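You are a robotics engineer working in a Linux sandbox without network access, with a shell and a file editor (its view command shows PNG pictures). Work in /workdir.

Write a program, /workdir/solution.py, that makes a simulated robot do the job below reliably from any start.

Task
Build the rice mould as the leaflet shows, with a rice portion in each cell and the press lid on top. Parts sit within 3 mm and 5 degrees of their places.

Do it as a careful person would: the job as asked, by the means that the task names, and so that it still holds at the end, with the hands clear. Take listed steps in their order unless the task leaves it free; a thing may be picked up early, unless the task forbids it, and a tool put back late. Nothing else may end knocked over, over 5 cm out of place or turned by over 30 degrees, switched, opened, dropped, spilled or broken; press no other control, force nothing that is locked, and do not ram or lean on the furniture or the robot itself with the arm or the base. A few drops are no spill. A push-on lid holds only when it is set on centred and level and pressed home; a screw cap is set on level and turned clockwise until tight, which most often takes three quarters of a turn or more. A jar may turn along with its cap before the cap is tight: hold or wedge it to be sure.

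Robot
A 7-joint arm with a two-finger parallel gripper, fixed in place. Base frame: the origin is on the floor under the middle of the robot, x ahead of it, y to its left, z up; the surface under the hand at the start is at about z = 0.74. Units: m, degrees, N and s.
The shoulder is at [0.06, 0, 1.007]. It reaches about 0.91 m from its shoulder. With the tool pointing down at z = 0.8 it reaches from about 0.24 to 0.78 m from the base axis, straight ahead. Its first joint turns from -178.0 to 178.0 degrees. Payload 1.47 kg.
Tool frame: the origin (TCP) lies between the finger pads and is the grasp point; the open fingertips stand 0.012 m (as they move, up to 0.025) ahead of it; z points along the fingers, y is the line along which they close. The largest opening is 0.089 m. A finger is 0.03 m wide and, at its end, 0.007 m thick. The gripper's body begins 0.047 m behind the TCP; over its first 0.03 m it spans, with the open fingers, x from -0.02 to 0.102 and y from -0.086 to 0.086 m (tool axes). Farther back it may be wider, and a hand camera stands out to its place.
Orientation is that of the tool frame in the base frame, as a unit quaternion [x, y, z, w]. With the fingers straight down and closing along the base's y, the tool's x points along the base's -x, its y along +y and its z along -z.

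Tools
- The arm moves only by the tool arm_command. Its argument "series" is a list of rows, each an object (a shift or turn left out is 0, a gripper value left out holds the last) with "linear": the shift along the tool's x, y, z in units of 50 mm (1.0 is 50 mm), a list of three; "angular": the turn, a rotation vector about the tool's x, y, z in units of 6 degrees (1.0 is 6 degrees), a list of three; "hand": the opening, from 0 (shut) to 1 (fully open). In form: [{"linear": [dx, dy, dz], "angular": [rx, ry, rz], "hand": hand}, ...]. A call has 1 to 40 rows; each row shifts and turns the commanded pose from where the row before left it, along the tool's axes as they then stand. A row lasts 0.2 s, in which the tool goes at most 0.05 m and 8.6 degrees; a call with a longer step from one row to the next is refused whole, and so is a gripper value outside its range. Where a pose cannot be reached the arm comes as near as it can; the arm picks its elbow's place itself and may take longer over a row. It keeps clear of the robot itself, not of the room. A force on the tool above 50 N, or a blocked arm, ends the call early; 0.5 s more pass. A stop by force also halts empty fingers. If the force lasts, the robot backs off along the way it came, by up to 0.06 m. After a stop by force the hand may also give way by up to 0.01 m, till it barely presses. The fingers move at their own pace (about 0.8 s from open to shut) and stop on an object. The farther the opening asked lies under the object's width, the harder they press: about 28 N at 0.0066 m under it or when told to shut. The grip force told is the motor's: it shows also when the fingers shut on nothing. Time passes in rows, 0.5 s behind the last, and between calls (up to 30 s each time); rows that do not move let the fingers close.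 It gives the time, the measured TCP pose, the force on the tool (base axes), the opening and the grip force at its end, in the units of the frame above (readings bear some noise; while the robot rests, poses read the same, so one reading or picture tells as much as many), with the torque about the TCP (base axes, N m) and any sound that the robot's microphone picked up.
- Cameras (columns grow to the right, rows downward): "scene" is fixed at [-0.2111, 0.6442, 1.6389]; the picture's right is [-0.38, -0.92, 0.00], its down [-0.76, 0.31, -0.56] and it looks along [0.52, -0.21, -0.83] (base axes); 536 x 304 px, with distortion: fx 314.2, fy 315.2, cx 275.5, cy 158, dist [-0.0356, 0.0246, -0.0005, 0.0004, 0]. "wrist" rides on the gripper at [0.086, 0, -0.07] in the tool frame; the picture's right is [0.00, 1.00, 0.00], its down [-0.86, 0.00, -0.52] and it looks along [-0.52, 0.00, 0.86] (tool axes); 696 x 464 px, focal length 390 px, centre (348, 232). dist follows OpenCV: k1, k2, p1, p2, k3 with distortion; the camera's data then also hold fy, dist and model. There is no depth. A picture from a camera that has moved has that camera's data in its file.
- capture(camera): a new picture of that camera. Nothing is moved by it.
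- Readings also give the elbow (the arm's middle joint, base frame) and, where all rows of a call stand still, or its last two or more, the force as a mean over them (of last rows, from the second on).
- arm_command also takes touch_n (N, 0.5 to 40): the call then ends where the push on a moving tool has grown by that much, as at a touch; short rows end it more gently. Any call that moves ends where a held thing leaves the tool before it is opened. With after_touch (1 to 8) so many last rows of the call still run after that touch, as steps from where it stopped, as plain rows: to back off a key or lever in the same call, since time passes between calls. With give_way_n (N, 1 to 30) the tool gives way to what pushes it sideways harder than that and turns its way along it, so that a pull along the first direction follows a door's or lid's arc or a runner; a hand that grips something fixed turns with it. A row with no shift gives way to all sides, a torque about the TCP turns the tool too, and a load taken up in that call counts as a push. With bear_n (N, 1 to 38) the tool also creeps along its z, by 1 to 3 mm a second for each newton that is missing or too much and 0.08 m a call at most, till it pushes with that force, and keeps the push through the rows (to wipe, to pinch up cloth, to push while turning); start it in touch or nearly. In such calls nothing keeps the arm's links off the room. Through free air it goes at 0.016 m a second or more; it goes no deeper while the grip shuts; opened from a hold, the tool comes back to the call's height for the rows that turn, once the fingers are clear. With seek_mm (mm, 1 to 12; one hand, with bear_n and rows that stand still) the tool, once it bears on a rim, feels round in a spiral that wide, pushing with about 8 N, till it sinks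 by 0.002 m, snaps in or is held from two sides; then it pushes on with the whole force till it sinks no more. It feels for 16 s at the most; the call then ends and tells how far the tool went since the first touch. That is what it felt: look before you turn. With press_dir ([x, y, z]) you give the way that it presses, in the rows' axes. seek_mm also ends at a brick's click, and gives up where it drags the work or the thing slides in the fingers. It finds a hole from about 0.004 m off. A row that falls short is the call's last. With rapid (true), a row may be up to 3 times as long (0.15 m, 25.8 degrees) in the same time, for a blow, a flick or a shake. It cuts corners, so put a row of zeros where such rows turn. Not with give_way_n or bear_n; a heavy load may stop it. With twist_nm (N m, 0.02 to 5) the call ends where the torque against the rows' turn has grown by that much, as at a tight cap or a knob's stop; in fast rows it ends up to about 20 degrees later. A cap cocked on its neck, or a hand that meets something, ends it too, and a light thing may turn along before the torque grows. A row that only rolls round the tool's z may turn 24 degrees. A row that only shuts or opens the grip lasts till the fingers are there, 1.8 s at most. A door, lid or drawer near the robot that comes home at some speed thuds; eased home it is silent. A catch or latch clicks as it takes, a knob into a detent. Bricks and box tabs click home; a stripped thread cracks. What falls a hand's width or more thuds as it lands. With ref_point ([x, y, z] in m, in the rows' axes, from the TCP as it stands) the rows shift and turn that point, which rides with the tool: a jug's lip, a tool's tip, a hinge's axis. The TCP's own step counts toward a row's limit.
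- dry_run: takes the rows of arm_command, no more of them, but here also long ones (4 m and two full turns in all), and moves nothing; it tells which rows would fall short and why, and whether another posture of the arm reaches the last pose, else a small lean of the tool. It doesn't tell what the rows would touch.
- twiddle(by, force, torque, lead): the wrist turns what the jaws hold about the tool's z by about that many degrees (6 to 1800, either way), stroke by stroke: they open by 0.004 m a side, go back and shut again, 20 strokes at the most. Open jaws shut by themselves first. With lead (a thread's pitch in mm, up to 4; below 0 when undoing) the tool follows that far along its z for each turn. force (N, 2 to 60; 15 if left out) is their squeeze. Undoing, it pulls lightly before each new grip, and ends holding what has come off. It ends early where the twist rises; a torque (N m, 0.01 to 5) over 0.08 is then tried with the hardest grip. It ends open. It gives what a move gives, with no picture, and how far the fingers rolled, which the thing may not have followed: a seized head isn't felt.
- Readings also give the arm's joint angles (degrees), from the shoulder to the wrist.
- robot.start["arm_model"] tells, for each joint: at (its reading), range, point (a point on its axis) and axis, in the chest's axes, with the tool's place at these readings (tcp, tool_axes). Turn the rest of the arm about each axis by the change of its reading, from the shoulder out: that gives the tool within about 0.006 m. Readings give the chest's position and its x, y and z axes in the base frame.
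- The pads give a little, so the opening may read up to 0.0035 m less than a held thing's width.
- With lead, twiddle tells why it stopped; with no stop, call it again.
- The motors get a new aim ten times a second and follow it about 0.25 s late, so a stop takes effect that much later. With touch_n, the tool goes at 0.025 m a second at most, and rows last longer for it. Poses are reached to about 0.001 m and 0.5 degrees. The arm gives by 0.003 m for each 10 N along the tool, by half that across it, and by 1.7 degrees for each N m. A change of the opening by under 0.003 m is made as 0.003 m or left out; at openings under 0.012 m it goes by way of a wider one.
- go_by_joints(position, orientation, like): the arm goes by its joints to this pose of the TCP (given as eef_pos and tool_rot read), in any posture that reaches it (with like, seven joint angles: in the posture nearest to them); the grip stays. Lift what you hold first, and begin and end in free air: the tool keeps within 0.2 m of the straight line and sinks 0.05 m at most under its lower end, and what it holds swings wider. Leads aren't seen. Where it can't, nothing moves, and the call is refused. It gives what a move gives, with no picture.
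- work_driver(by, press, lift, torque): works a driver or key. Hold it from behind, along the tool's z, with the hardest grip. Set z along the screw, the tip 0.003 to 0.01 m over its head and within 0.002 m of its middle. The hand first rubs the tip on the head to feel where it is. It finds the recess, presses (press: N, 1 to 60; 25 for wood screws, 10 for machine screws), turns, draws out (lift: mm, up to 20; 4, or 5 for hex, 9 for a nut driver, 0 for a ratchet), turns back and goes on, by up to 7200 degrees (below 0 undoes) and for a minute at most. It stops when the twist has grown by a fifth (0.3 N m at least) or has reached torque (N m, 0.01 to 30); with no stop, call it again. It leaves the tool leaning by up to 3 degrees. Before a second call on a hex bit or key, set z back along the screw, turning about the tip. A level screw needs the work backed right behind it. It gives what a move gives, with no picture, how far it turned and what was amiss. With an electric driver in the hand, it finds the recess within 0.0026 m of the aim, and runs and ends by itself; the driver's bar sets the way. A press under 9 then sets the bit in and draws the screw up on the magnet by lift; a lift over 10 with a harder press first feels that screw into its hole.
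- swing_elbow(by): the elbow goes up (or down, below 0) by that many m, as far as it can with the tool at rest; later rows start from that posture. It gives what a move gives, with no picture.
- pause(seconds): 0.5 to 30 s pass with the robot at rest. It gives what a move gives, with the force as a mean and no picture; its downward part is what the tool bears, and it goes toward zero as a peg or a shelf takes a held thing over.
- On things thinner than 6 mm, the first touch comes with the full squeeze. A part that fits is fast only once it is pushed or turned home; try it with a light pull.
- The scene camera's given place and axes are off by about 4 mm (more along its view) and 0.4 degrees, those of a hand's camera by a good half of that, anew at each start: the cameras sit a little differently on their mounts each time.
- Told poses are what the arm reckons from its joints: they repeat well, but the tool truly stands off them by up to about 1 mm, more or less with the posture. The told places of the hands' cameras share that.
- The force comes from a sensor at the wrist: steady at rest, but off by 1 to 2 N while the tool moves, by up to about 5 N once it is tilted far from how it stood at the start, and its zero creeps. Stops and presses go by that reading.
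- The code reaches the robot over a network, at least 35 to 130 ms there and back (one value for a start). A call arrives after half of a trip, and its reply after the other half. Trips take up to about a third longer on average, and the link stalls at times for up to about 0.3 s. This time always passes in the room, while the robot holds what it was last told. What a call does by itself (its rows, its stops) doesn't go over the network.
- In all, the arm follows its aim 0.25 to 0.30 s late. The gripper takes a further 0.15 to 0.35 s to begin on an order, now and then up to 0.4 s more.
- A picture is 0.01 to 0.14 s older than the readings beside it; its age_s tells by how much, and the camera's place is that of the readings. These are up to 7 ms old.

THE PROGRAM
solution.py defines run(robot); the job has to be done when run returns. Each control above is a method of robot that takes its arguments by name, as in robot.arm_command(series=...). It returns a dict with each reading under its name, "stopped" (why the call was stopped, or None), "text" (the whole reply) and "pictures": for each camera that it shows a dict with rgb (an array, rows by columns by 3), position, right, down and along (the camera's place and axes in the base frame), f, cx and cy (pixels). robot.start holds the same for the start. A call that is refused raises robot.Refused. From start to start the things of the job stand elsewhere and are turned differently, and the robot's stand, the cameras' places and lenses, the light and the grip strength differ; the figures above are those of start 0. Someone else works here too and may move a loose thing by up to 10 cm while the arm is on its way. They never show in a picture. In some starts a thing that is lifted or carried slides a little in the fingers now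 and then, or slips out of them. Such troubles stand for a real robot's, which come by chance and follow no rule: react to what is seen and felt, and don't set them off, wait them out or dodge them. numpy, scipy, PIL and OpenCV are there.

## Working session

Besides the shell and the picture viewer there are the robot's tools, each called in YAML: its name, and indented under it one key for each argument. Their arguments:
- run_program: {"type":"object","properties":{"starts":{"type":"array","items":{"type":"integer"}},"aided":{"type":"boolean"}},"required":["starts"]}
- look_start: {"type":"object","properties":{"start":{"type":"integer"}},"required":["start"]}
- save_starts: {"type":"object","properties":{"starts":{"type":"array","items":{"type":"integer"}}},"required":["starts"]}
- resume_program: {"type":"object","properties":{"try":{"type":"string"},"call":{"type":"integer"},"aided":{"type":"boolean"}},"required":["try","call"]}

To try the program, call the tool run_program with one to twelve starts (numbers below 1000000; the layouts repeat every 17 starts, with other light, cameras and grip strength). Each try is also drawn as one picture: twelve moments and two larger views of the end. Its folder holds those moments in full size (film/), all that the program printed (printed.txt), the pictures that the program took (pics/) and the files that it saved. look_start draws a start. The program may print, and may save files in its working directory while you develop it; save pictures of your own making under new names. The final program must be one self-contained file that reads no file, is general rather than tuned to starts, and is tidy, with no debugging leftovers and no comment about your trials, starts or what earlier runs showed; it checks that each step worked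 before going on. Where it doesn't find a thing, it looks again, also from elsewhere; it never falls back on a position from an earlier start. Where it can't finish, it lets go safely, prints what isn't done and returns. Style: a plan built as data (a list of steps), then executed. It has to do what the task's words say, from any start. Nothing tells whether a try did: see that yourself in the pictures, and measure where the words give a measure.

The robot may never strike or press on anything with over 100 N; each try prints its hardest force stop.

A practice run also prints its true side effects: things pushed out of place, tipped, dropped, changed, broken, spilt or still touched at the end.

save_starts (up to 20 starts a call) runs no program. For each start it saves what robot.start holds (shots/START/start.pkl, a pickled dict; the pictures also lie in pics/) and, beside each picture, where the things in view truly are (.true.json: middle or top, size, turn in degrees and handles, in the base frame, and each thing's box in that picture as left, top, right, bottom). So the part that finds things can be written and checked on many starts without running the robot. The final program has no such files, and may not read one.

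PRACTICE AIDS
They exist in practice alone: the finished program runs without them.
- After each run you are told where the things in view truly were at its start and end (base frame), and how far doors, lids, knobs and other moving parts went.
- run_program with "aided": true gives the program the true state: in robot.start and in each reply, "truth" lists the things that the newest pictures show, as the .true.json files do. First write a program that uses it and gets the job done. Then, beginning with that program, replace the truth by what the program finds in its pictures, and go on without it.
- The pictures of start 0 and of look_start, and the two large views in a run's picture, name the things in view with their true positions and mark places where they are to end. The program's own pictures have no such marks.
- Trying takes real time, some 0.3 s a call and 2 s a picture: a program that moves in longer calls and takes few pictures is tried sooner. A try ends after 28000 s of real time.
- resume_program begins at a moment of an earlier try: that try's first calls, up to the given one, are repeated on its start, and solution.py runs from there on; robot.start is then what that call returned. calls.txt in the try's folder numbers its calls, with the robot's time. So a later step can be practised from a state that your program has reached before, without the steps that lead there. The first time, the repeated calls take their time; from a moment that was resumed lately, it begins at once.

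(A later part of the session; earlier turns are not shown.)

```bash
cd /workdir && cat src/30_view.py src/40_find.py
```

```text
# ---------------------------------------------------------------- pictures and edge fitting

def camera_frame(picture):
    frame = np.eye(4)
    axes = np.column_stack([picture["right"], picture["down"], picture["along"]])
    frame[:3, :3], frame[:3, 3] = Rotation.from_matrix(axes).as_matrix(), picture["position"]
    return frame


def ramp(value, low, high):
    return np.clip((value - low) / (high - low), 0, 1)


class View:
    """A wrist picture with the table's colour cast taken out, and the pixels that the fingers leave free."""

    def __init__(self, picture, correction, opening):
        self.told = camera_frame(picture)
        self.tool = self.told @ inverse(MOUNT)
        self.camera = self.told @ correction
        self.focal, self.centre = picture["f"], np.array([picture["cx"], picture["cy"]]) - 0.5
        rgb = np.asarray(picture["rgb"], np.float32)
        some = rgb[::4, ::4].reshape(-1, 3) + 1
        grey = some[(some.min(1) > 0.78 * some.max(1)) & (some.min(1) > 50) & (some.max(1) < 245)]
        if len(grey) < 300:
            grey = np.full((1, 3), 128, np.float32)
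        self.rgb = rgb / np.median(grey / grey.mean(1, keepdims=True), axis=0)
        self.grey = float(np.median(grey))
        covered = np.zeros(rgb.shape[:2], np.uint8)
        for frame, half in finger_boxes(self.tool, opening):
            self.paint(covered, box_corners(frame, half))
        for sign in (-1, 1):
            link = [(x, sign * y, z) for x in (-0.02, 0.02) for y, z in
                    ((opening / 2 + 0.02, fingertip(opening) - 0.045), (opening / 2 + 0.035, -0.05), (0.02, -0.05))]
            self.paint(covered, apply(self.tool, link))
        self.free = cv2.dilate(covered, np.ones((9, 9), np.uint8)) == 0
        self.free[:2], self.free[-2:], self.free[:, :2], self.free[:, -2:] = False, False, False, False

    def project(self, points):
        local = apply(inverse(self.camera), points)
        return self.centre + self.focal * local[..., :2] / np.maximum(local[..., 2:], 1e-3)

    def ground(self, pixels, height):
        """Where the rays through these pixels meet a level plane."""
        flat = (np.asarray(pixels, float) - self.centre) / self.focal
        rays = np.concatenate([flat, np.ones_like(flat[..., :1])], -1) @ self.camera[:3, :3].T
        return self.camera[:3, 3] + rays * (height - self.camera[2, 3]) / np.minimum(rays[..., 2:], -0.05)

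    def paint(self, mask, points):
        hull = cv2.convexHull(np.clip(self.project(points), -5000, 5000).round().astype(np.int32))
        cv2.fillConvexPoly(mask, hull, 1)

    def without(self, parts, margin=0.001):
        """The same view with the pixels of these parts left out."""
        covered = np.zeros(self.free.shape, np.uint8)
        for frame, half in (box for part in parts for box in part.boxes()):
            corners = box_corners(frame, half + margin)
            inside = np.linspace(corners[:4], corners[4:], 30).reshape(-1, 3)
            inside = inside[apply(inverse(self.camera), inside)[:, 2] > 0.02]
            if len(inside):
                self.paint(covered, inside)
        other = copy.copy(self)
        other.free = self.free & (covered == 0)
        return other

    def sample(self, image, pixels):
        pixels = np.asarray(pixels, np.float32)
        grid = pixels.reshape(len(pixels), -1, 2)
        out = cv2.remap(image, grid[..., 0], grid[..., 1], cv2.INTER_LINEAR, borderMode=cv2.BORDER_REPLICATE)
        return out.reshape(pixels.shape[:-1] + image.shape[2:])

    def shows(self, points, boxes=()):
        """Which points lie in the free picture with none of the boxes in front of them."""
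        pixel = np.clip(self.project(points).round(), 0, np.array(self.free.shape[::-1]) - 1).astype(int)
        seen = self.free[pixel[..., 1], pixel[..., 0]]
        for frame, half in boxes:
            eye = apply(inverse(frame), self.camera[:3, 3])
            rays = apply(inverse(frame), points) - eye + 1e-9
            near, far = (-half - eye) / rays, (half - eye) / rays
            enter, leave = np.minimum(near, far).max(-1), np.maximum(near, far).min(-1)
            seen &= ~((enter < leave) & (enter < 0.995) & (leave > 0))
        return seen

    def colour(self, kind):
        """How much each pixel looks like that kind of part, from 0 to 1."""
        smooth = cv2.GaussianBlur(self.rgb, (0, 0), 1.0) + 4
        red, green, blue = np.log(smooth).transpose(2, 0, 1)
        warm, yellow, light = red - green, green - blue, smooth.mean(2) / self.grey
        if kind.endswith("divider"):
            like = ramp(-warm, 0.04, 0.14) * ramp(yellow, 0.0, 0.06)
        elif kind in ("base", "lid"):
            like = ramp(warm, 0.1, 0.22) * ramp(-warm, -0.8, -0.65) * ramp(yellow / np.maximum(warm, 0.1), 0.2, 0.45)
        elif kind == "rice":
            like = ramp(warm, -0.15, -0.08) * ramp(-warm, -0.3, -0.15) * ramp(warm + yellow, 0.03, 0.1) * ramp(light, 0.4, 0.8)
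        elif kind == "rack":
            like = ramp(yellow, 0.12, 0.25) * ramp(yellow - warm, -0.02, 0.1)
        else:
            like = ramp(light, 0.95, 1.3) * ramp(-np.abs(warm), -0.2, -0.12) * ramp(-np.abs(yellow), -0.3, -0.2)
        return like.astype(np.float32)


class Scan:
    """Edge strength along short lines across each visible edge point of a part."""

    STEP = 0.5

    def __init__(self, view, part, others, reach):
        points = EDGES[part.kind]
        eye = apply(inverse(part.frame), view.camera[:3, 3]) - points["at"]
        face, side = (points["face"] * eye).sum(1) > 0, (points["side"] * eye).sum(1) > 0
        points = points[np.where(points["outline"], face != side, face)]
        boxes = [(frame, half + 0.0025) for other in others for frame, half in other.boxes()] + part.boxes()[1:2]
        points = points[view.shows(apply(part.frame, points["at"]), boxes)]
        self.points, self.view = points, view
        if len(points) < 4:
            return
        to_camera = inverse(view.camera) @ part.frame
        local = apply(to_camera, points["at"])
        pixel = view.centre + view.focal * local[:, :2] / local[:, 2:]
        # Pixel shift per shift of the point, in the camera's axes.
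        slope = np.concatenate([np.tile(np.eye(2), (len(local), 1, 1)), -(local[:, :2] / local[:, 2:])[..., None]], 2)
        slope *= (view.focal / local[:, 2])[:, None, None]
        along = np.einsum("nij,nj->ni", slope, points["along"] @ to_camera[:3, :3].T)
        along /= np.linalg.norm(along, axis=1, keepdims=True) + 1e-9
        across = along[:, ::-1] * (1, -1)
        outward = (points["side"] + points["face"] * points["outline"][:, None]) @ to_camera[:3, :3].T
        across *= np.where(np.einsum("ni,nij,nj->n", across, slope, outward) < 0, -1, 1)[:, None]
        pull = np.einsum("ni,nij->nj", across, slope)
        pixel += across * (points["round"] * np.linalg.norm(pull, axis=1))[:, None]
        self.scale = float(np.median(view.focal / local[:, 2]))
        in_part = pull @ to_camera[:3, :3]
        self.by_part = np.hstack([in_part, np.radians(np.cross(points["at"], in_part))])
        self.by_camera = -np.hstack([pull, np.radians(np.cross(local, pull))])
        span = np.ceil(min(reach * self.scale, 90) + 6)
        self.offsets = np.arange(-span, span + 0.1, self.STEP)
        line = pixel[:, None] + self.offsets[:, None] * across[:, None]
        rgb = sum(view.sample(view.rgb, line + shift * along[:, None]) for shift in (-1, 0, 1)) / 3
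        change = gaussian_filter1d(rgb, 1.3, axis=1, order=1) / self.STEP
        logs = np.log(gaussian_filter1d(rgb, 1.5, axis=1) + 8)
        red, green, blue = (np.roll(logs, 4, axis=1) - np.roll(logs, -4, axis=1)).transpose(2, 0, 1)
        lighter = (red + green + blue) / 3
        gates = np.stack([ramp(red - blue, 0.03, 0.15), ramp(green - red, 0.03, 0.15), ramp(lighter, 0.0, 0.06),
                          0.5 + 0.5 * ramp(lighter, 0.0, 0.06)])
        self.sharp = np.linalg.norm(change, axis=2) / np.sqrt(3)
        self.strength = self.sharp * gates[points["look"], np.arange(len(points))]
        self.strength *= view.sample(view.free.astype(np.float32), line) > 0.99
        self.strength[:, :4] = self.strength[:, -4:] = 0

    def scores(self, changes, slack):
        """How well the edges match after each of these changes of the part's pose."""
        good = self.strength / (self.strength + 5) * self.points["weight"][:, None]
        good = maximum_filter1d(good, 2 * int(slack * self.scale / self.STEP) + 1, axis=1)
        index = (changes @ self.by_part.T - self.offsets[0]) / self.STEP
        index = np.clip(index.round().astype(int), 0, len(self.offsets) - 1)
        return good[np.arange(len(good)), index].sum(1)

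    def nearest(self, window):
        """The offset of the best edge within the window, in pixels, and how far it is trusted."""
        peak = (self.sharp >= np.roll(self.sharp, 1, 1)) & (self.sharp > np.roll(self.sharp, -1, 1))
        liking = self.strength * peak * np.exp(-0.5 * (self.offsets / window) ** 2) * (np.abs(self.offsets) <= 1.5 * window)
        best, row = np.clip(liking.argmax(1), 1, len(self.offsets) - 2), np.arange(len(liking))
        before, at, after = (self.sharp[row, best + k] for k in (-1, 0, 1))
        offset = self.offsets[best] + self.STEP * np.clip(0.5 * (before - after) / np.minimum(before - 2 * at + after, -1e-6), -1, 1)
        trust = ramp(self.strength[row, best], 1.5, 5.0) * (liking[row, best] > 0)
        return np.where(trust > 0, offset, 0.0), trust

    def matching(self):
        """How surely each point lies on an edge in the picture."""
        slack = max(1.3, 0.0006 * self.scale)
        offsets, trust = self.nearest(1.2 * slack)
        return trust * (np.abs(offsets) < slack)


def scans_of(views, part, others, reach):
    scans = [Scan(view, part, others, reach) for view in views]
    return [scan for scan in scans if len(scan.points) >= 4]


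def robust_step(rows, offsets, trust, spread, moved, window):
    """Least-squares change that cancels the offsets, held to the starting point by the spread of each unknown."""
    free = spread > 0
    step, weights = np.zeros(len(spread)), trust.copy()
    for _ in range(4):
        weighted = rows[:, free] * spread[free] * weights[:, None]
        normal = weighted.T @ (rows[:, free] * spread[free]) + np.eye(free.sum())
        step[free] = spread[free] * np.linalg.solve(normal, weighted.T @ offsets - moved[free] / spread[free])
        weights = trust / (1 + ((offsets - rows @ step) / (0.3 * window)) ** 2) ** 2
    return step


# How far a part's pose may give in a fit: shifts along and turns about its x, y and z.
LEVEL = (0.01, 0.01, 0, 0, 0, 3.0)
LOOSE = (0.01, 0.01, 0.005, 0.4, 0.4, 3.0)


def match(views, part, others=()):
    """The share of the part's visible edges that lie on edges in the pictures."""
    scans = scans_of(views, part, others, 0)
    if not scans:
        return 0.0
    weights = np.concatenate([scan.points["weight"] for scan in scans])
    return float((weights * np.concatenate([scan.matching() for scan in scans])).sum() / max(weights.sum(), 30))


def fit(views, part, others=(), reach=0.004, spread=LEVEL, search=(0, 1, 5)):
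    """Move the part onto its edges in the pictures. Returns the share of its visible edges that then match.

    A grid over the pose components named by search, as wide as reach, comes first; then all
    components with a spread above zero are refined.
    """
    arm = max(SIZE[part.kind]) / 2
    grid = np.array(list(itertools.product(np.linspace(-1, 1, 13), repeat=len(search))))
    while reach > 0.0012:
        scans = scans_of(views, part, others, 2 * reach)
        if not scans:
            return 0.0
        changes = np.zeros((len(grid), 6))
        changes[:, search] = grid * reach
        changes[:, 3:] = np.degrees(changes[:, 3:] / arm)
        scores = sum(scan.scores(changes, reach / 10) for scan in scans) * (1 - 0.01 * (grid ** 2).sum(1))
        best = changes[scores.argmax()]
        part.frame = part.frame @ pose(best[:3], best[3:])
        reach /= 3
    moved = np.zeros(6)
    for window in (4.0, 3.0, 2.0, 1.5, 1.5):
        scans = scans_of(views, part, others, 0)
        if not scans:
            return 0.0
        offsets, trust = (np.concatenate(found) for found in zip(*[scan.nearest(window) for scan in scans]))
        weights = np.concatenate([scan.points["weight"] for scan in scans])
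        step = robust_step(np.vstack([scan.by_part for scan in scans]), offsets, trust * weights,
                           np.array(spread, float), moved, window)
        part.frame, moved = part.frame @ pose(step[:3], step[3:]), moved + step
    return match(views, part, others)


def slide_of(view, kind, middle, half, rounding, ends, spread):
    """How far a part that is seen end-on has slid along its x and z, from where its colour ends in the picture.

    The frame middle lies in the part's middle, half is its half length and height, and ends picks the near
    lower corner (1) and the far upper corner (-1). Returns the shift in that frame, or None if an end is not seen.
    """
    eye = apply(inverse(middle), view.camera[:3, 3]) * (1, 0, 1)
    colour, steps = view.colour(kind), np.arange(-0.024, 0.02, 0.0002)
    rows, misses = [np.array([X, Z]) * 0.0003 / np.array(spread)[:, None]], [0.0, 0.0]
    for end in ends:
        corner = end * (np.sign(eye[0]) * (half[0] - rounding) * X - (half[1] - rounding) * Z)
        outward = np.cross(corner - eye, Y) / np.linalg.norm(corner - eye)
        outward *= np.sign(outward @ corner)
        line = corner + (rounding + steps)[:, None, None] * outward + np.array([-0.0006, 0, 0.0006])[:, None] * Y
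        pixels = view.project(apply(middle, line))
        inside = np.all((pixels > 1) & (pixels < np.array(colour.shape[::-1]) - 2), axis=(1, 2))
        filled = gaussian_filter1d(view.sample(colour, pixels).mean(1), 3) > 0.5
        runs = np.flatnonzero(filled[:-1] & ~filled[1:] & inside[1:] & (np.convolve(filled, np.ones(10))[:len(steps) - 1] > 9))
        if not len(runs):
            return None
        last = steps[runs[np.abs(steps[runs]).argmin() if kind == "rice" else -1]]
        change = np.linalg.norm(gaussian_filter1d(view.sample(view.rgb, pixels).mean(1), 2, axis=0, order=1), axis=1)
        rows.append(outward[None])
        misses.append(steps[(change * (np.abs(steps - last) < 0.0015)).argmax()])
    return np.linalg.lstsq(np.vstack(rows), np.array(misses), rcond=None)[0]


def divider_slide(view, divider, ends, spread):
    length, _, height = SIZE["divider"]
    return slide_of(view, "divider", divider.frame @ pose(-Z * height / 2), (length / 2, height / 2), 0.0007, ends, spread)


def calibrate(views, base):
    """The camera's offset from its told place, from pictures of the base at several turns of the hand."""
    spread = np.array([0.004] * 3 + [0.4] * 3 + list(LEVEL))
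    marks = np.array([(x, y, 0) for x, y in rectangle(GROOVE_LENGTH / 2, SIZE["base"][1])])
    alone = [Part("base", base.frame) for _ in views]
    for view, part in zip(views, alone):
        view.camera = view.told
        if fit([view], part, reach=0.015, spread=LOOSE) < 0.7:
            raise Trouble("the base is not where it was")
    pixels = [view.project(apply(part.frame, marks)) for view, part in zip(views, alone)]
    start, free = base.frame, spread > 0

    def misses(scaled):
        change = np.zeros(12)
        change[free] = scaled * spread[free]
        base.frame = start @ pose(change[6:9], change[9:])
        for view in views:
            view.camera = view.told @ pose(change[:3], change[3:6])
        return np.r_[np.ravel([view.project(apply(base.frame, marks)) for view in views]) - np.ravel(pixels), 0.5 * scaled]

    moved = np.zeros(12)
    first = least_squares(misses, np.zeros(free.sum())).x
    misses(first)
    moved[free] = first * spread[free]
    correction = pose(moved[:3], moved[3:6])
    for window in (3.0, 2.0, 1.5, 1.5):
        scans = scans_of(views, base, (), 0)
        offsets, trust = (np.concatenate(found) for found in zip(*[scan.nearest(window) for scan in scans]))
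        step = robust_step(np.vstack([np.hstack([scan.by_camera, scan.by_part]) for scan in scans]),
                           offsets, trust, spread, moved, window)
        correction, moved = correction @ pose(step[:3], step[3:6]), moved + step
        base.frame = base.frame @ pose(step[6:9], step[9:])
        for view in views:
            view.camera = view.told @ correction
    if min(match([view], base) for view in views) < 0.6:
        raise Trouble("the pictures of the base do not agree")
    return correction

# ---------------------------------------------------------------- finding parts anywhere in a picture

class Overhead:
    """A picture spread out on a level plane, as if seen from straight above."""

    def __init__(self, view, height, grain):
        rows, columns = view.free.shape
        border = view.ground([(0, 0), (columns, 0), (0, rows), (columns, rows)], height)[:, :2]
        eye = view.camera[:2, 3]
        self.low = np.maximum(border.min(0), eye - 0.5)
        high = np.minimum(border.max(0), eye + 0.5)
        xs, ys = (np.arange(a, max(b, a + 2 * grain), grain) for a, b in zip(self.low, high))
        points = np.stack([*np.meshgrid(xs, ys), np.full((len(ys), len(xs)), height)], -1)
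        self.pixels, self.view, self.grain = view.project(points), view, grain
        self.free = self.spread(view.free.astype(np.float32)) > 0.99

    def spread(self, image):
        return self.view.sample(image, self.pixels)

    def place(self, column, row):
        return self.low + self.grain * np.array([column, row])


def candidates(view, kind, height, count):
    """Level poses at which the outline of the part's top face lies best on edges of the part's colour."""
    plan = Overhead(view, height, 0.002)
    rgb = cv2.GaussianBlur(plan.spread(cv2.GaussianBlur(view.rgb, (0, 0), 0.8)), (0, 0), 0.6)
    dx, dy = (cv2.Sobel(rgb, cv2.CV_32F, *order) / 8 for order in ((1, 0), (0, 1)))
    cosine, sine = (dx * dx - dy * dy).sum(2), 2 * (dx * dy).sum(2)
    strength = np.hypot(cosine, sine)
    weight = cv2.dilate(plan.spread(view.colour(kind) * view.free), np.ones((5, 5))) * cv2.erode(plan.free.astype(np.uint8), np.ones((5, 5)))
    if not weight.any():
        return []
    cosine, sine = (weight * part / (strength + 60) for part in (cosine, sine))
    points = OUTLINES[kind]
    half = int(np.hypot(*SIZE[kind][:2]) / 2 / plan.grain) + 4
    best, best_yaw = np.zeros(weight.shape, np.float32), np.zeros(weight.shape)
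    for yaw in np.arange(0, 180, 2.0):
        turned = pose(turn=(0, 0, yaw))
        cell = (apply(turned, points["at"])[:, :2] / plan.grain).round().astype(int) + half
        side = apply(turned, points["side"])
        score = 0
        for image, share in ((cosine, side[:, 0] ** 2 - side[:, 1] ** 2), (sine, 2 * side[:, 0] * side[:, 1])):
            kernel = np.zeros((2 * half + 1,) * 2, np.float32)
            np.add.at(kernel, (cell[:, 1], cell[:, 0]), share * points["weight"])
            score = score + cv2.filter2D(image, -1, cv2.GaussianBlur(kernel, (0, 0), 0.7), borderType=cv2.BORDER_CONSTANT)
        best_yaw[score > best] = yaw
        best = np.maximum(best, score)
    best /= points["weight"].sum()
    found = []
    while len(found) < count and best.max() > 0.12:
        row, column = np.unravel_index(best.argmax(), best.shape)
        found.append(level(*plan.place(column, row), height, best_yaw[row, column]))
        along = np.array([np.cos(np.radians(best_yaw[row, column])), np.sin(np.radians(best_yaw[row, column]))]) * 15
        ends = [tuple(int(v) for v in np.array([column, row]) + sign * along) for sign in (-1, 1)]
        cv2.line(best, *ends, 0, 7)
    return found


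def colour_share(view, part):
    """How much of the part's top face shows the part's colour, and how much of that face is in view."""
    length, width, _ = SIZE[part.kind]
    face = np.array([(a * length, b * width, 0) for a in np.linspace(-0.46, 0.46, 17) for b in (-0.2, 0.0, 0.25)])
    points = apply(part.frame, face)
    seen = view.shows(points)
    if not seen.any():
        return 0.0, 0.0
    return float(view.sample(view.colour(part.kind), view.project(points[seen])).mean()), float(seen.mean())


def slots_show(view, wall):
    """How much darker the wall's slots are than its top beside them."""
    at = np.array([(x, (SLOT_DEPTH - SIZE["wall"][1]) / 2, 0) for x in SLOT_X])
    points = apply(wall.frame, np.stack([at - 0.008 * X, at, at + 0.008 * X], 1))
    seen = view.shows(points).all(1)
    if not seen.any():
        return 0.0
    light = view.sample(view.rgb, view.project(points[seen])).mean(2)
    return float(np.median(np.abs(np.log(light[:, [0, 2]].mean(1) / (light[:, 1] + 1)))))


def ends_match(view, part, others=()):
    """How many of the part's two ends lie on an edge in the picture; none if one in view does not."""
    scan = Scan(view, part, others, 0)
    if len(scan.points) < 4:
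        return 0
    across = np.abs(scan.points["along"][:, 1]) > 0.9
    ends = [across & (sign * scan.points["at"][:, 0] > min(SIZE[part.kind][0], GROOVE_LENGTH) / 2 - 0.002) for sign in (-1, 1)]
    shares = [scan.matching()[end].mean() for end in ends if end.sum() >= 2]
    return len(shares) if min(shares, default=0) > 0.3 else 0


def dividers_in(rack):
    return [Part("divider", rack.frame @ level(x, 0, 0.030, 90)) for x in RACK_X]


def search(view, kind, floor=TABLE, others=()):
    """All parts of that kind that stand at this height in the picture, the surest first, as (quality, part)."""
    found = []
    for frame in candidates(view, kind, floor + SIZE[kind][2] + LID_PADS * (kind == "lid"), 10 if kind.endswith("wall") else 4):
        for start in (frame, frame @ HALF_TURN) if kind == "wall" else (frame,):
            part = Part(kind, start)
            hidden_by = list(others) + (dividers_in(part) if kind == "rack" else [])
            quality = fit([view], part, hidden_by, reach=0.012, spread=LOOSE)
            share, in_view = colour_share(view, part)
            if kind == "wall":
                quality *= ramp(slots_show(view, part), 0.03, 0.12)
            ends = ends_match(view, part, hidden_by)
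            if quality > 0.65 and share > 0.6 and in_view > 0.55 and ends and abs(part.frame[2, 3] - frame[2, 3]) < 0.012:
                part.frame = level(*part.frame[:2, 3], frame[2, 3], yaw_of(part.frame))
                found.append((quality * (0.3 + 0.4 * in_view + 0.15 * ends), part))
    return distinct(found)


def distinct(found):
    """The surest of each group of findings that overlap."""
    kept = []
    for quality, part in sorted(found, key=lambda item: -item[0]):
        length, width, _ = SIZE[part.kind]
        offsets = [np.abs((inverse(other.frame) @ part.frame)[:2, 3]) for _, other in kept]
        if not any(dx < 0.8 * length and dy < max(0.75 * width, 0.022) for dx, dy in offsets):
            kept.append((quality, part))
    return kept


def rice_blobs(view, height):
    """Masks of the pale, yellowish patches in the picture; a patch as large as several portions is split."""
    smooth = cv2.GaussianBlur(view.rgb, (0, 0), 1.0) + 4
    red, green, blue = np.log(smooth).transpose(2, 0, 1)
    pale = (red - green < 0.3) & (red - green > -0.12) & (red - blue > 0.06) & (green - blue < 0.33)
    mask = (pale & (smooth[..., 1] > 0.5 * view.grey) & view.free).astype(np.uint8)
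    size = 2 * int(0.004 * view.focal / (view.camera[2, 3] - height)) + 1
    disc = cv2.getStructuringElement(cv2.MORPH_ELLIPSE, (size, size))
    mask = cv2.morphologyEx(cv2.morphologyEx(mask, cv2.MORPH_CLOSE, np.ones((3, 3))), cv2.MORPH_OPEN, disc)
    for contour in cv2.findContours(mask, cv2.RETR_EXTERNAL, cv2.CHAIN_APPROX_NONE)[0]:
        area = cv2.contourArea(view.ground(contour[:, 0], height)[:, :2].astype(np.float32) * 1000)
        blob = cv2.drawContours(np.zeros_like(mask), [contour], 0, 1, -1)
        if 700 < area <= 2700:
            yield blob, disc
        elif 2700 < area < 5200:
            rows, columns = np.nonzero(blob)
            points = view.ground(np.column_stack([columns, rows]), height)[:, :2]
            along = (points - points.mean(0)) @ np.linalg.eigh(np.cov(points.T))[1][:, 1]
            for side in (along < 0, along >= 0):
                half = np.zeros_like(mask)
                half[rows[side], columns[side]] = 1
                yield half, disc


def search_rice(view, height=TABLE + 0.020):
    """Rice portions that lie free and whole in this picture, as (quality, part)."""
    light = view.rgb.mean(2)
    grain = np.abs(cv2.GaussianBlur(light, (0, 0), 0.7) - cv2.GaussianBlur(light, (0, 0), 2.5))
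    found = []
    for blob, disc in rice_blobs(view, height):
        outline = view.ground(cv2.convexHull(cv2.findNonZero(blob))[:, 0], height)
        moments = cv2.moments(outline[:, :2].astype(np.float32) * 1000)
        middle = np.array([moments["m10"] / moments["m00"] / 1000, moments["m01"] / moments["m00"] / 1000, height])
        ray = middle - view.camera[:3, 3]
        # The portion's height stretches its outline along the line of sight.
        lean = ray[:2] / ray[2]
        extent = np.array([[moments["mu20"], moments["mu11"]], [moments["mu11"], moments["mu02"]]]) / moments["m00"]
        values, axes = np.linalg.eigh(extent - 75 * np.outer(lean, lean))
        whole = view.free[cv2.dilate(blob, np.ones((5, 5))) > 0].all()
        inner = cv2.erode(blob, disc) > 0
        if not (whole and inner.any() and 45 < values[0] < 130 and 125 < values[1] < 290):
            continue
        red, green, _ = np.median(view.rgb[inner], axis=0)
        if np.median(grain[inner]) > 1.3 and red < 1.13 * green and green > 0.8 * view.grey:
            frame = level(*middle[:2], height + SIZE["rice"][2] / 2, np.degrees(np.arctan2(axes[1, 1], axes[0, 1])))
            found.append((1 / (1 + lean @ lean), Part("rice", frame)))
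    return found


def stands_in(views, divider):
    """Whether every picture that shows the divider's place in the rack is green there."""
    points = apply(divider.frame, [(x, 0, z) for x in np.linspace(-0.025, 0.025, 6) for z in (-0.004, -0.012, -0.02)])
    shares = []
    for view in views:
        seen = view.shows(points)
        if seen.mean() > 0.5:
            shares.append(view.sample(cv2.dilate(view.colour("divider"), np.ones((9, 9))), view.project(points[seen])).mean())
    return min(shares, default=1.0) > 0.8


def stray_green(view, known):
    """Points on the table under the green patches in the picture that no known divider accounts for."""
    mask = ((view.colour("divider") > 0.9) & view.without(known, 0.004).free).astype(np.uint8)
    contours = cv2.findContours(cv2.morphologyEx(mask, cv2.MORPH_OPEN, np.ones((3, 3))), cv2.RETR_EXTERNAL, cv2.CHAIN_APPROX_NONE)[0]
    outlines = [view.ground(contour[:, 0], TABLE + 0.02) for contour in contours]
    return [outline.mean(0) for outline in outlines if 350 < cv2.contourArea(outline[:, :2].astype(np.float32) * 1000) < 5000]


def locate_stray(views, known, others, near):
    """The pose of a fallen divider near that point: the one that puts its whole face on green in all pictures."""
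    masks = [cv2.GaussianBlur(np.where(view.free, view.colour("divider") * np.where(view.without(known).free, 1, 0.6), 0.6)
                              .astype(np.float32), (0, 0), 1.5) for view in views]
    face = np.array([(x, y, 0) for x in np.linspace(-0.032, 0.032, 7) for y in np.linspace(-0.019, 0.019, 5)])
    random = np.random.default_rng(0)
    turns = Rotation.from_quat(random.normal(size=(30000, 4)))
    middles = near + random.normal(size=(30000, 3)) * (0.012, 0.012, 0.02)
    for spread in np.geomspace(0.008, 0.0004, 16):
        points = np.einsum("nij,kj->nki", turns.as_matrix(), face) + middles[:, None]
        scores = np.mean([view.sample(mask, view.project(points)).mean(1) for view, mask in zip(views, masks)], axis=0)
        best = np.argsort(np.maximum(TABLE - points[..., 2].min(1), 0) * 50 - scores)[:150]
        frame = pose(middles[best[0]], turns[best[0]].as_rotvec(degrees=True))
        steps = np.r_[np.zeros((150, 6)), random.normal(size=(150 * 39, 6)) * spread]
        turns, middles = Rotation.from_rotvec(steps[:, 3:] / 0.025) * turns[np.tile(best, 40)], middles[np.tile(best, 40)] + steps[:, :3]
    part = Part("flat divider", (frame if frame[2, 2] > 0 else frame @ DOWN) @ pose((0, 0, SIZE["flat divider"][2] / 2)))
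    quality = fit(views, part, others, reach=0, spread=(0.002,) * 3 + (3.0,) * 3)
    note("  stray %.2f %.2f" % (scores.max(), quality), show(part.frame), "lean %.0f" % lean_of(part.frame))  #dev
    return part if scores.max() > 0.7 and quality > 0.4 else None
```

```bash
cd /workdir && cat src/50_arm.py src/60_bench.py
```

```text
# ---------------------------------------------------------------- the arm

class Joints:
    """The arm's own model, to choose postures with the elbow up and to tell what is in reach."""

    def __init__(self, start):
        model = start["arm_model"]
        chest = np.array(start["chest position"])
        self.zero, self.limits = np.radians(model["at"]), np.array(model["range"])
        self.axes = np.array(model["axis"]) / np.linalg.norm(model["axis"], axis=1, keepdims=True)
        self.points = np.array(model["point"]) + chest
        self.tool = pose(np.array(model["tcp"]) + chest)
        self.tool[:3, :3] = Rotation.from_matrix(np.array(model["tool_axes"]).T).as_matrix()
        self.shoulder = self.points[1]
        self.full_stretch = np.linalg.norm(np.diff(self.points[[1, 3, 5]], axis=0), axis=1).sum()
        wrist = apply(inverse(self.tool), self.points[5])
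        self.flange, self.wrist_step = -wrist[2], np.hypot(*wrist[:2])

    def forward(self, angles):
        turns = Rotation.from_rotvec(self.axes * (angles - self.zero)[:, None]).as_matrix()
        frame, axes, points = np.eye(4), [], []
        for turn, axis, point in zip(turns, self.axes, self.points):
            axes.append(frame[:3, :3] @ axis)
            points.append(apply(frame, point))
            joint = np.eye(4)
            joint[:3, :3], joint[:3, 3] = turn, point - turn @ point
            frame = frame @ joint
        return frame @ self.tool, np.array(axes), np.array(points)

    def bearing(self, point):
        return np.degrees(np.arctan2(point[1] - self.shoulder[1], point[0] - self.shoulder[0]))

    def radius(self, point):
        return float(np.linalg.norm(point[:2] - self.shoulder[:2]))

    def at(self, bearing, radius, height):
        return np.array([*(self.shoulder[:2] + radius * level(0, 0, 0, bearing)[:2, 0]), height])

    def wrist(self, tool):
        """About where the wrist joint is with the tool at that pose."""
        flange = apply(tool, (0, 0, -self.flange))
        toward = self.shoulder - flange
        toward -= tool[:3, 2] * (toward @ tool[:3, 2])
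        return flange + self.wrist_step * toward / np.linalg.norm(toward)

    def wrist_boxes(self, tool):
        middles = [apply(tool, (0, 0, -0.14)), apply(tool, (0, 0, -0.2)), self.wrist(tool)]
        return [(pose(middle), np.full(3, 0.05)) for middle in middles]

    def near_enough(self, target):
        """A quick test of whether the wrist can come near enough for this pose."""
        return np.linalg.norm(self.wrist(target) - self.shoulder) < self.full_stretch - 0.006

    def solve(self, target, swing):
        """Joint angles for the pose with the third joint at swing, or None if there are none with some margin."""
        bearing = self.bearing(target[:3, 3])
        angles = np.radians([bearing - swing, 10, swing, 90, 0, 75, wrap(bearing - yaw_of(target))])
        for _ in range(40):
            tool, axes, points = self.forward(angles)
            miss = np.r_[target[:3, 3] - tool[:3, 3], 0.3 * np.radians(turn_of(target @ inverse(tool)))]
            if np.linalg.norm(miss) < 1e-4:
                degrees = np.degrees(angles)
                degrees[6] = wrap(degrees[6])
                inside = np.all((degrees > self.limits[:, 0] + 8) & (degrees < self.limits[:, 1] - 8))
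                bent = np.linalg.norm(points[5] - self.shoulder) < self.full_stretch - 0.006
                return degrees if inside and bent else None
            slopes = np.vstack([np.cross(axes, tool[:3, 3] - points).T, 0.3 * axes.T])
            slopes[:, 2] = 0
            step = slopes.T @ np.linalg.solve(slopes @ slopes.T + 1e-4 * np.eye(6), miss)
            angles = angles + step * min(1.0, 0.4 / (np.abs(step).max() + 1e-9))
        return None

    def posture(self, target):
        for swing in (0, 30, -30, 60, -60) if self.near_enough(target) else ():
            angles = self.solve(target, swing)
            if angles is not None:
                return angles
        return None

    def strain(self, *targets):
        """A cost for poses near the end of the last joint's range; infinite if one is out of reach."""
        postures = [self.posture(target) for target in targets]
        if any(angles is None for angles in postures):
            return np.inf
        return sum(abs(angles[2]) + abs(angles[6]) / 20 + max(0.0, abs(angles[6]) - 130) for angles in postures)


class Arm:
    """Moves the tool and keeps track of the commanded pose, which each row builds on."""

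    def __init__(self, robot):
        self.robot, self.joints = robot, Joints(robot.start)
        self.reading = robot.start
        self.aim = self.measured()
        self.correction = np.eye(4)
        self.offsets = [self.aim[:3, 3] - (camera_frame(robot.start["pictures"]["wrist"]) @ inverse(MOUNT))[:3, 3]]
        self.settled = True
        CLOCK[0] = self  #dev

    def measured(self):
        frame = pose(self.reading["eef_pos"])
        frame[:3, :3] = Rotation.from_quat(self.reading["tool_rot"]).as_matrix()
        return frame

    @property
    def offset(self):
        """The steady difference between the arm's own coordinates and those of its camera."""
        return pose(np.mean(self.offsets, axis=0))

    @property
    def tool(self):
        return inverse(self.offset) @ self.measured()

    @property
    def goal(self):
        return inverse(self.offset) @ self.aim

    @property
    def opening(self):
        return self.reading["grip_width"]

    def run_rows(self, rows, aims, **options):
        """Send rows. Returns why they were cut short, or None."""
        before = self.aim
        self.reading = self.robot.arm_command(series=rows, **options)
        if self.reading["stopped"] and "as was asked" not in self.reading["stopped"]:  #dev
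            note("STOPPED", self.reading["stopped"], self.reading["eef_pos"], self.opening)  #dev
        if "sound" in self.reading["text"]:  #dev
            note("SOUND", [l for l in self.reading["text"].splitlines() if "sound" in l])  #dev
        self.settled, stopped = False, self.reading["stopped"]
        self.aim = aims[-1]
        if stopped or "bear_n" in options:
            now = self.measured()
            self.aim = now
            if stopped and "as was asked" in stopped:
                line = np.array([before] + aims)[:, :3, 3]
                line = np.concatenate([np.linspace(a, b, 40) for a, b in zip(line, line[1:])])
                nearest = np.linalg.norm(line - now[:3, 3], axis=1).argmin()
                self.aim = aims[nearest // 40].copy()
                self.aim[:3, 3] = line[nearest]
        return stopped

    def move(self, *targets, step=0.04, turn=7.0, opening=None, rest=0, **options):
        """Go through these tool poses in straight lines, step metres and turn degrees a row at most."""
        aims, last = [], self.aim
        for target in targets:
            target = self.offset @ target
            change = inverse(last) @ target
            count = int(np.ceil(max(np.linalg.norm(change[:3, 3]) / step, np.linalg.norm(turn_of(change)) / turn) - 1e-6))
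            aims += [last @ pose(change[:3, 3] * k / count, turn_of(change) * k / count) for k in range(1, count + 1)]
            last = target
        aims += [last] * max(rest, opening is not None and not aims and abs(opening - self.opening) > 0.003)
        for first in range(0, len(aims), 40):
            batch = aims[first:first + 40]
            changes = [inverse(a) @ b for a, b in zip([self.aim] + batch, batch)]
            rows = [{"linear": (c[:3, 3] / 0.05).tolist(), "angular": (turn_of(c) / 6).tolist()} for c in changes]
            if opening is not None:
                rows[0]["hand"] = min(opening / FULL_OPENING, 1.0)
            stopped = self.run_rows(rows, batch, **options)
            if stopped:
                return stopped
        self.settled = self.settled or rest >= 2
        return None

    def grip(self, opening):
        self.run_rows([{"hand": min(opening / FULL_OPENING, 1.0)}], [self.aim])

    def swing(self, target):
        """Go to the pose by the joints, into the posture with the elbow up. Returns why it was cut short, or None."""
        aim = self.offset @ target
        angles = self.joints.posture(aim)
        if angles is None:
            raise Trouble("a pose is out of reach")
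        try:
            self.reading = self.robot.go_by_joints(position=aim[:3, 3].tolist(), like=angles.tolist(),
                                                   orientation=Rotation.from_matrix(aim[:3, :3]).as_quat().tolist())
        except self.robot.Refused:
            note("SWING REFUSED")  #dev
            floor = min(self.goal[2, 3], target[2, 3]) + 0.02
            way = [self.joints.forward(np.radians(between))[0] for between in np.linspace(self.reading["joint angles"], angles, 12)]
            return self.move(*[raised(tool, max(0.0, floor - tool[2, 3])) for tool in way[1:-1]], target, step=0.03)
        self.settled, self.aim = False, self.measured() if self.reading["stopped"] else aim
        if self.reading["stopped"] or "sound" in self.reading["text"]:  #dev
            note("SWING STOPPED", self.reading["eef_pos"], [l for l in self.reading["text"].splitlines() if "sound" in l])  #dev
        return self.reading["stopped"]

    def rest(self):
        """Let the arm come to rest in free air, and go on from where it truly stands."""
        if not self.settled:
            self.reading, self.settled = self.robot.pause(seconds=0.5), True
        if np.linalg.norm((self.aim - self.measured())[:3, 3]) > 0.0008:
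            self.aim = self.measured()

    def look(self):
        self.rest()
        reply = self.robot.capture(camera="wrist")
        self.truth = reply.get("truth")  #dev
        view = View(reply["pictures"]["wrist"], self.correction, self.opening)
        self.offsets.append(self.measured()[:3, 3] - view.tool[:3, 3])
        return view


# ---------------------------------------------------------------- the work table

def place_of(kind, index):
    """Where the leaflet puts a part, in the frame of the base."""
    height = MOULD_TOP - BASE_TOP
    if kind == "wall":
        return level(0, 0, 0, 180 * index) @ level(0, GROOVE_Y, height, 0)
    if kind == "divider":
        return level(SLOT_X[index], 0, height, 90)
    if kind == "rice":
        return level(CELL_X[index], 0, SIZE["rice"][2], 90)
    return level(0, 0, height + SIZE["lid"][2], 0)


class Bench:
    """What is known to lie where, and the moves and looks that the steps are made of."""

    def __init__(self, robot):
        self.arm = Arm(robot)
        self.joints = self.arm.joints
        scene = robot.start["pictures"]["scene"]
        eye, along = np.array(scene["position"]), np.array(scene["along"])
        self.ahead = self.joints.bearing(eye + along * (TABLE - eye[2]) / along[2])
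        self.base = None
        self.loose = []
        self.built = {}
        self.held = None
        self.grasp = None
        self.taken_at = None
        self.tries_in_hand = 0

    def standing(self, but=None):
        """All parts known to be on the table or in the mould."""
        parts = [part for part in self.loose if part is not but]
        if self.base:
            parts += [self.base] + [Part(kind, self.base.frame @ frame) for (kind, _), frame in self.built.items()]
        return parts

    def obstacles(self, but=None):
        return [box for part in self.standing(but) for box in part.boxes()]

    def carried(self, tool):
        return [Part(self.held.kind, tool @ self.held.frame)] if self.held else []

    def spare(self, name):
        return [part for part in self.loose if part.name == name]

    def missing(self, name):
        """How many parts of that name are not built in yet."""
        return COUNT[name] - sum(kind == name for kind, _ in self.built)

    def place(self, kind, index):
        """Where a part has to go. A divider goes by the slots of the walls as they stand."""
        if kind != "divider":
            return self.base.frame @ place_of(kind, index)
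        ends = [apply(self.base.frame @ self.built["wall", side], (x, SLOT_DEPTH - SIZE["wall"][1] / 2, 0))
                for side, x in enumerate((SLOT_X[index], -SLOT_X[index]))]
        return level(*(ends[0] + ends[1]) / 2, np.degrees(np.arctan2(*(ends[0] - ends[1])[1::-1])))

    def walls_lean(self):
        """Whether the tops of the two walls stand farther apart or closer than the grooves allow."""
        return not self.missing("wall") and abs(self.built["wall", 0][1, 3] - self.built["wall", 1][1, 3] - 2 * GROOVE_Y) > 0.0035

    # Moving

    def above(self, tool):
        """The pose raised until the hand and its load pass over everything."""
        boxes = hand_boxes(tool, 0.03) + [box for part in self.carried(tool) for box in part.boxes()]
        top = max([MOULD_TOP] + [box_corners(*box)[:, 2].max() for box in self.obstacles()])
        return raised(tool, max(0.0, top + 0.03 - lowest(boxes)))

    def drawn_in(self, tool):
        """The pose drawn back from the leaflet, which stands behind the parts."""
        point = tool[:3, 3]
        if point[2] > 1.08:
            return tool
        inside = self.joints.at(self.joints.bearing(point), min(self.joints.radius(point), 0.6), point[2])
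        return pose(inside - point) @ tool

    def fly(self, target, opening=None):
        """Go to the pose over the top of everything."""
        here = self.arm.goal
        if gap(here, target) < 0.11 and np.linalg.norm(turn_of(inverse(here) @ target)) < 25:
            return self.go(self.above(here), self.above(target), target, opening=opening)
        self.go(self.above(here), self.drawn_in(self.above(here)), opening=opening)
        stopped = self.arm.swing(self.drawn_in(self.above(target)))
        if stopped:
            raise Trouble("a move was stopped: " + stopped)
        self.go(self.above(target), target)

    def go(self, *targets, **options):
        """Move through free air."""
        stopped = self.arm.move(*targets, step=0.03 if self.held else 0.04, **options)
        if stopped:
            raise Trouble("a move was stopped: " + stopped)

    # Looking

    def camera_at(self, bearing, radius, height, lean):
        """The tool pose with the camera at that place round the robot and the hand leaning outwards."""
        return pose(self.joints.at(bearing, radius, height), (0, 0, bearing)) @ DOWN @ pose(turn=(0, lean, 0)) @ pose(-MOUNT[:3, 3])

    def camera_over(self, point, height=1.12):
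        """A tool pose from which the surroundings of a point on the table are in view."""
        distance = self.joints.radius(point)
        radius = np.clip(distance - 0.03, 0.36, 0.62)
        return self.camera_at(self.joints.bearing(point), radius, height, 24 + np.degrees(np.arctan2(distance - radius, height - TABLE)))

    def look_round(self, point, stands):
        """Pictures of a point, one for each turn of the hand, distance of the camera and lean."""
        views = []
        for turn, distance, lean in stands:
            hand = level(0, 0, 0, turn) @ DOWN @ pose(turn=(0, lean, 0)) @ pose(turn=turn_of(MOUNT))
            tools = [pose(point, (0, 0, self.joints.bearing(point))) @ pose(turn=(0, -outward, 0)) @ hand
                     @ pose((0, 0.03, -distance)) @ inverse(MOUNT) for outward in (0, 12, 24, 36)]
            self.fly(min(tools, key=lambda tool: self.joints.posture(tool) is None), opening=FULL_OPENING)
            views.append(self.arm.look())
        return views

    def sweep(self, near=None):
        """Pictures of the table from more and more places, each with whether it is the last of its ring."""
        rings = [[self.camera_at(self.ahead + turn, *ring) for turn in turns] for *ring, turns in SURVEY]
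        for ring in ([] if near is None else [[self.camera_over(near)]]) + rings:
            for tool in ring:
                self.fly(tool, opening=None if self.held else FULL_OPENING)
                view = self.arm.look()
                yield view.without(self.carried(view.tool)), tool is ring[-1]

    def findings(self, view, name):
        if name == "base" and self.built:
            walls = search(view, "wall", MOULD_TOP - SIZE["wall"][2])
            found = [(quality, Part(name, wall.frame @ inverse(place_of("wall", index))))
                     for quality, wall in walls for index in (0, 1) if ("wall", index) in self.built]
            return [(quality, base) for quality, base in found
                    if abs(wrap(yaw_of(base.frame) - yaw_of(self.base.frame))) < 90 and colour_share(view, base)[0] > 0.15]
        found = search_rice(view) if name == "rice" else search(view, name)
        if name == "wall" and len(found) < self.missing(name):
            found += [(0.9 * quality, flat) for quality, flat in search(view, "flat wall")
                      if not any(flat.covers(wall.frame[:3, 3], 0.012) for _, wall in found)]
        return [(quality, part) for quality, part in found if name == "base" or not self.base.covers(part.frame[:3, 3], -0.01)]

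    def survey(self, wanted, near=None):
        """Look over the table until these numbers of parts are found."""
        found = {name: [] for name in wanted}
        unsure = list(wanted)
        for view, ends_ring in self.sweep(near):
            for name in unsure:
                found[name] = distinct(found[name] + self.findings(view, name))
            unsure = [name for name in wanted if sum(quality > 0.75 for quality, _ in found[name]) < wanted[name]]
            if not unsure or ends_ring and all(len(found[name]) >= wanted[name] for name in wanted):
                break
        note("survey", {k: [(round(float(q), 2), p.kind) if p.flat else round(float(q), 2) for q, p in v] for k, v in found.items()})  #dev
        return [part for name in wanted for _, part in found[name][:self.missing(name)]]

    def restock(self, wanted, near=None):
        """Forget where the parts of these names were, and find them anew."""
        self.loose = [part for part in self.loose if part.name not in wanted]
        self.loose += self.survey(wanted, near)

    def find_dividers(self, near):
        """See which dividers stand in the rack, and whether one has fallen near that point or anywhere else."""
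        views = self.look_round(np.array([*near[:2], TABLE + 0.02]), ROUND_A_STRAY)
        racks = [rack for rack in self.spare("rack") if gap(rack.frame, pose(near)) < 0.25]
        if not self.spare("rack") or any(fit(views, rack, dividers_in(rack), reach=0.012) < 0.55 for rack in racks):
            self.restock({"rack": 1}, near)
            racks = self.spare("rack")
            for rack in racks:
                views = self.look_round(rack.frame[:3, 3], ROUND_A_STRAY)
                fit(views, rack, dividers_in(rack), reach=0.012)
        self.loose = [part for part in self.loose if part.name != "divider" or not (part.flat or racks)]
        self.loose += [divider for rack in racks for divider in dividers_in(rack) if stands_in(views, divider)]
        note("  in rack", len(self.spare("divider")), "of", self.missing("divider"))  #dev
        if len(self.spare("divider")) >= self.missing("divider") or self.add_stray(views, near, 0.05):
            return
        known = [part for part in self.standing() if part.name == "divider"]
        tried = []
        for view in itertools.chain(views[-1:], (view for view, _ in self.sweep(near))):
            for point in stray_green(view, known):
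                if self.joints.radius(point) < 0.8 and all(np.linalg.norm(point - other) > 0.05 for other in tried):
                    tried.append(point)
                    if self.add_stray(self.look_round(point, ROUND_A_STRAY), point, 0.06):
                        return

    def add_stray(self, views, near, within):
        """Measure a fallen divider that lies near the point in these pictures. False if there is none."""
        known = [part for part in self.standing() if part.name == "divider"]
        points = [point for view in views for point in stray_green(view, known) if np.linalg.norm((point - near)[:2]) < within]
        stray = points and locate_stray(views, known, self.standing(), np.mean(points, axis=0))
        if not stray:
            return False
        middle = stray.frame[:3, 3]
        for floor in [TABLE] + [part.frame[2, 3] for part in self.standing() if part.covers(middle)]:
            if lean_of(stray.frame) < 6 and abs(middle[2] - floor - SIZE[stray.kind][2]) < 0.003:
                stray.frame = level(*middle[:2], floor + SIZE[stray.kind][2], yaw_of(stray.frame))
        self.loose.append(stray)
        return True

    def look_again(self, name, near):
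        """Find anew the parts of that name that are not built in yet."""
        if name == "divider":
            self.find_dividers(near)
        else:
            self.restock({name: min(self.missing(name), 3)}, near)

    def track(self, view, reach=0.004):
        """Bring the poses of the base and of the walls in it up to date. False if they are not there."""
        walls = {index: Part(kind, self.base.frame @ frame) for (kind, index), frame in self.built.items() if kind == "wall"}
        load, base = self.carried(view.tool), Part("base", self.base.frame)
        qualities = [fit([view], wall, load, reach) for wall in walls.values()]
        implied = [inverse(base.frame) @ wall.frame @ inverse(place_of("wall", index)) for index, wall in walls.items()]
        if len(walls) == 2:
            base.frame = base.frame @ level(*sum(implied)[:2, 3] / 2, 0, (yaw_of(implied[0]) + yaw_of(implied[1])) / 2)
            qualities.append(float(np.all(np.abs(implied[0] - implied[1])[:2, 3] < (0.004, 0.012))))
        elif walls:
            if gap(implied[0], np.eye(4)) > 0.002:
                base.frame = base.frame @ implied[0]
            fit([view], base, load + list(walls.values()), 0.002, spread=(0, 0.002, 0, 0, 0, 0.3), search=(1,))
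        else:
            qualities.append(fit([view], base, load, reach))
        note("  track", np.round(qualities, 2), show(inverse(self.base.frame) @ base.frame), *map(show, implied))  #dev
        if min(qualities) < 0.6:
            return False
        self.base = base
        for index, wall in walls.items():
            self.built["wall", index] = inverse(base.frame) @ wall.frame
        return True

    def follow_base(self, view):
        """Track the base in a close picture; if it has been moved, find it again."""
        if self.track(view) or self.track(view, reach=0.012):
            return
        for base in self.survey({"base": 1}, near=self.base.frame[:3, 3]):
            turned = abs(wrap(yaw_of(base.frame) - yaw_of(self.base.frame))) > 90
            self.base = Part("base", base.frame @ HALF_TURN if turned else base.frame)
        raise Trouble("the base is not where it was")
```

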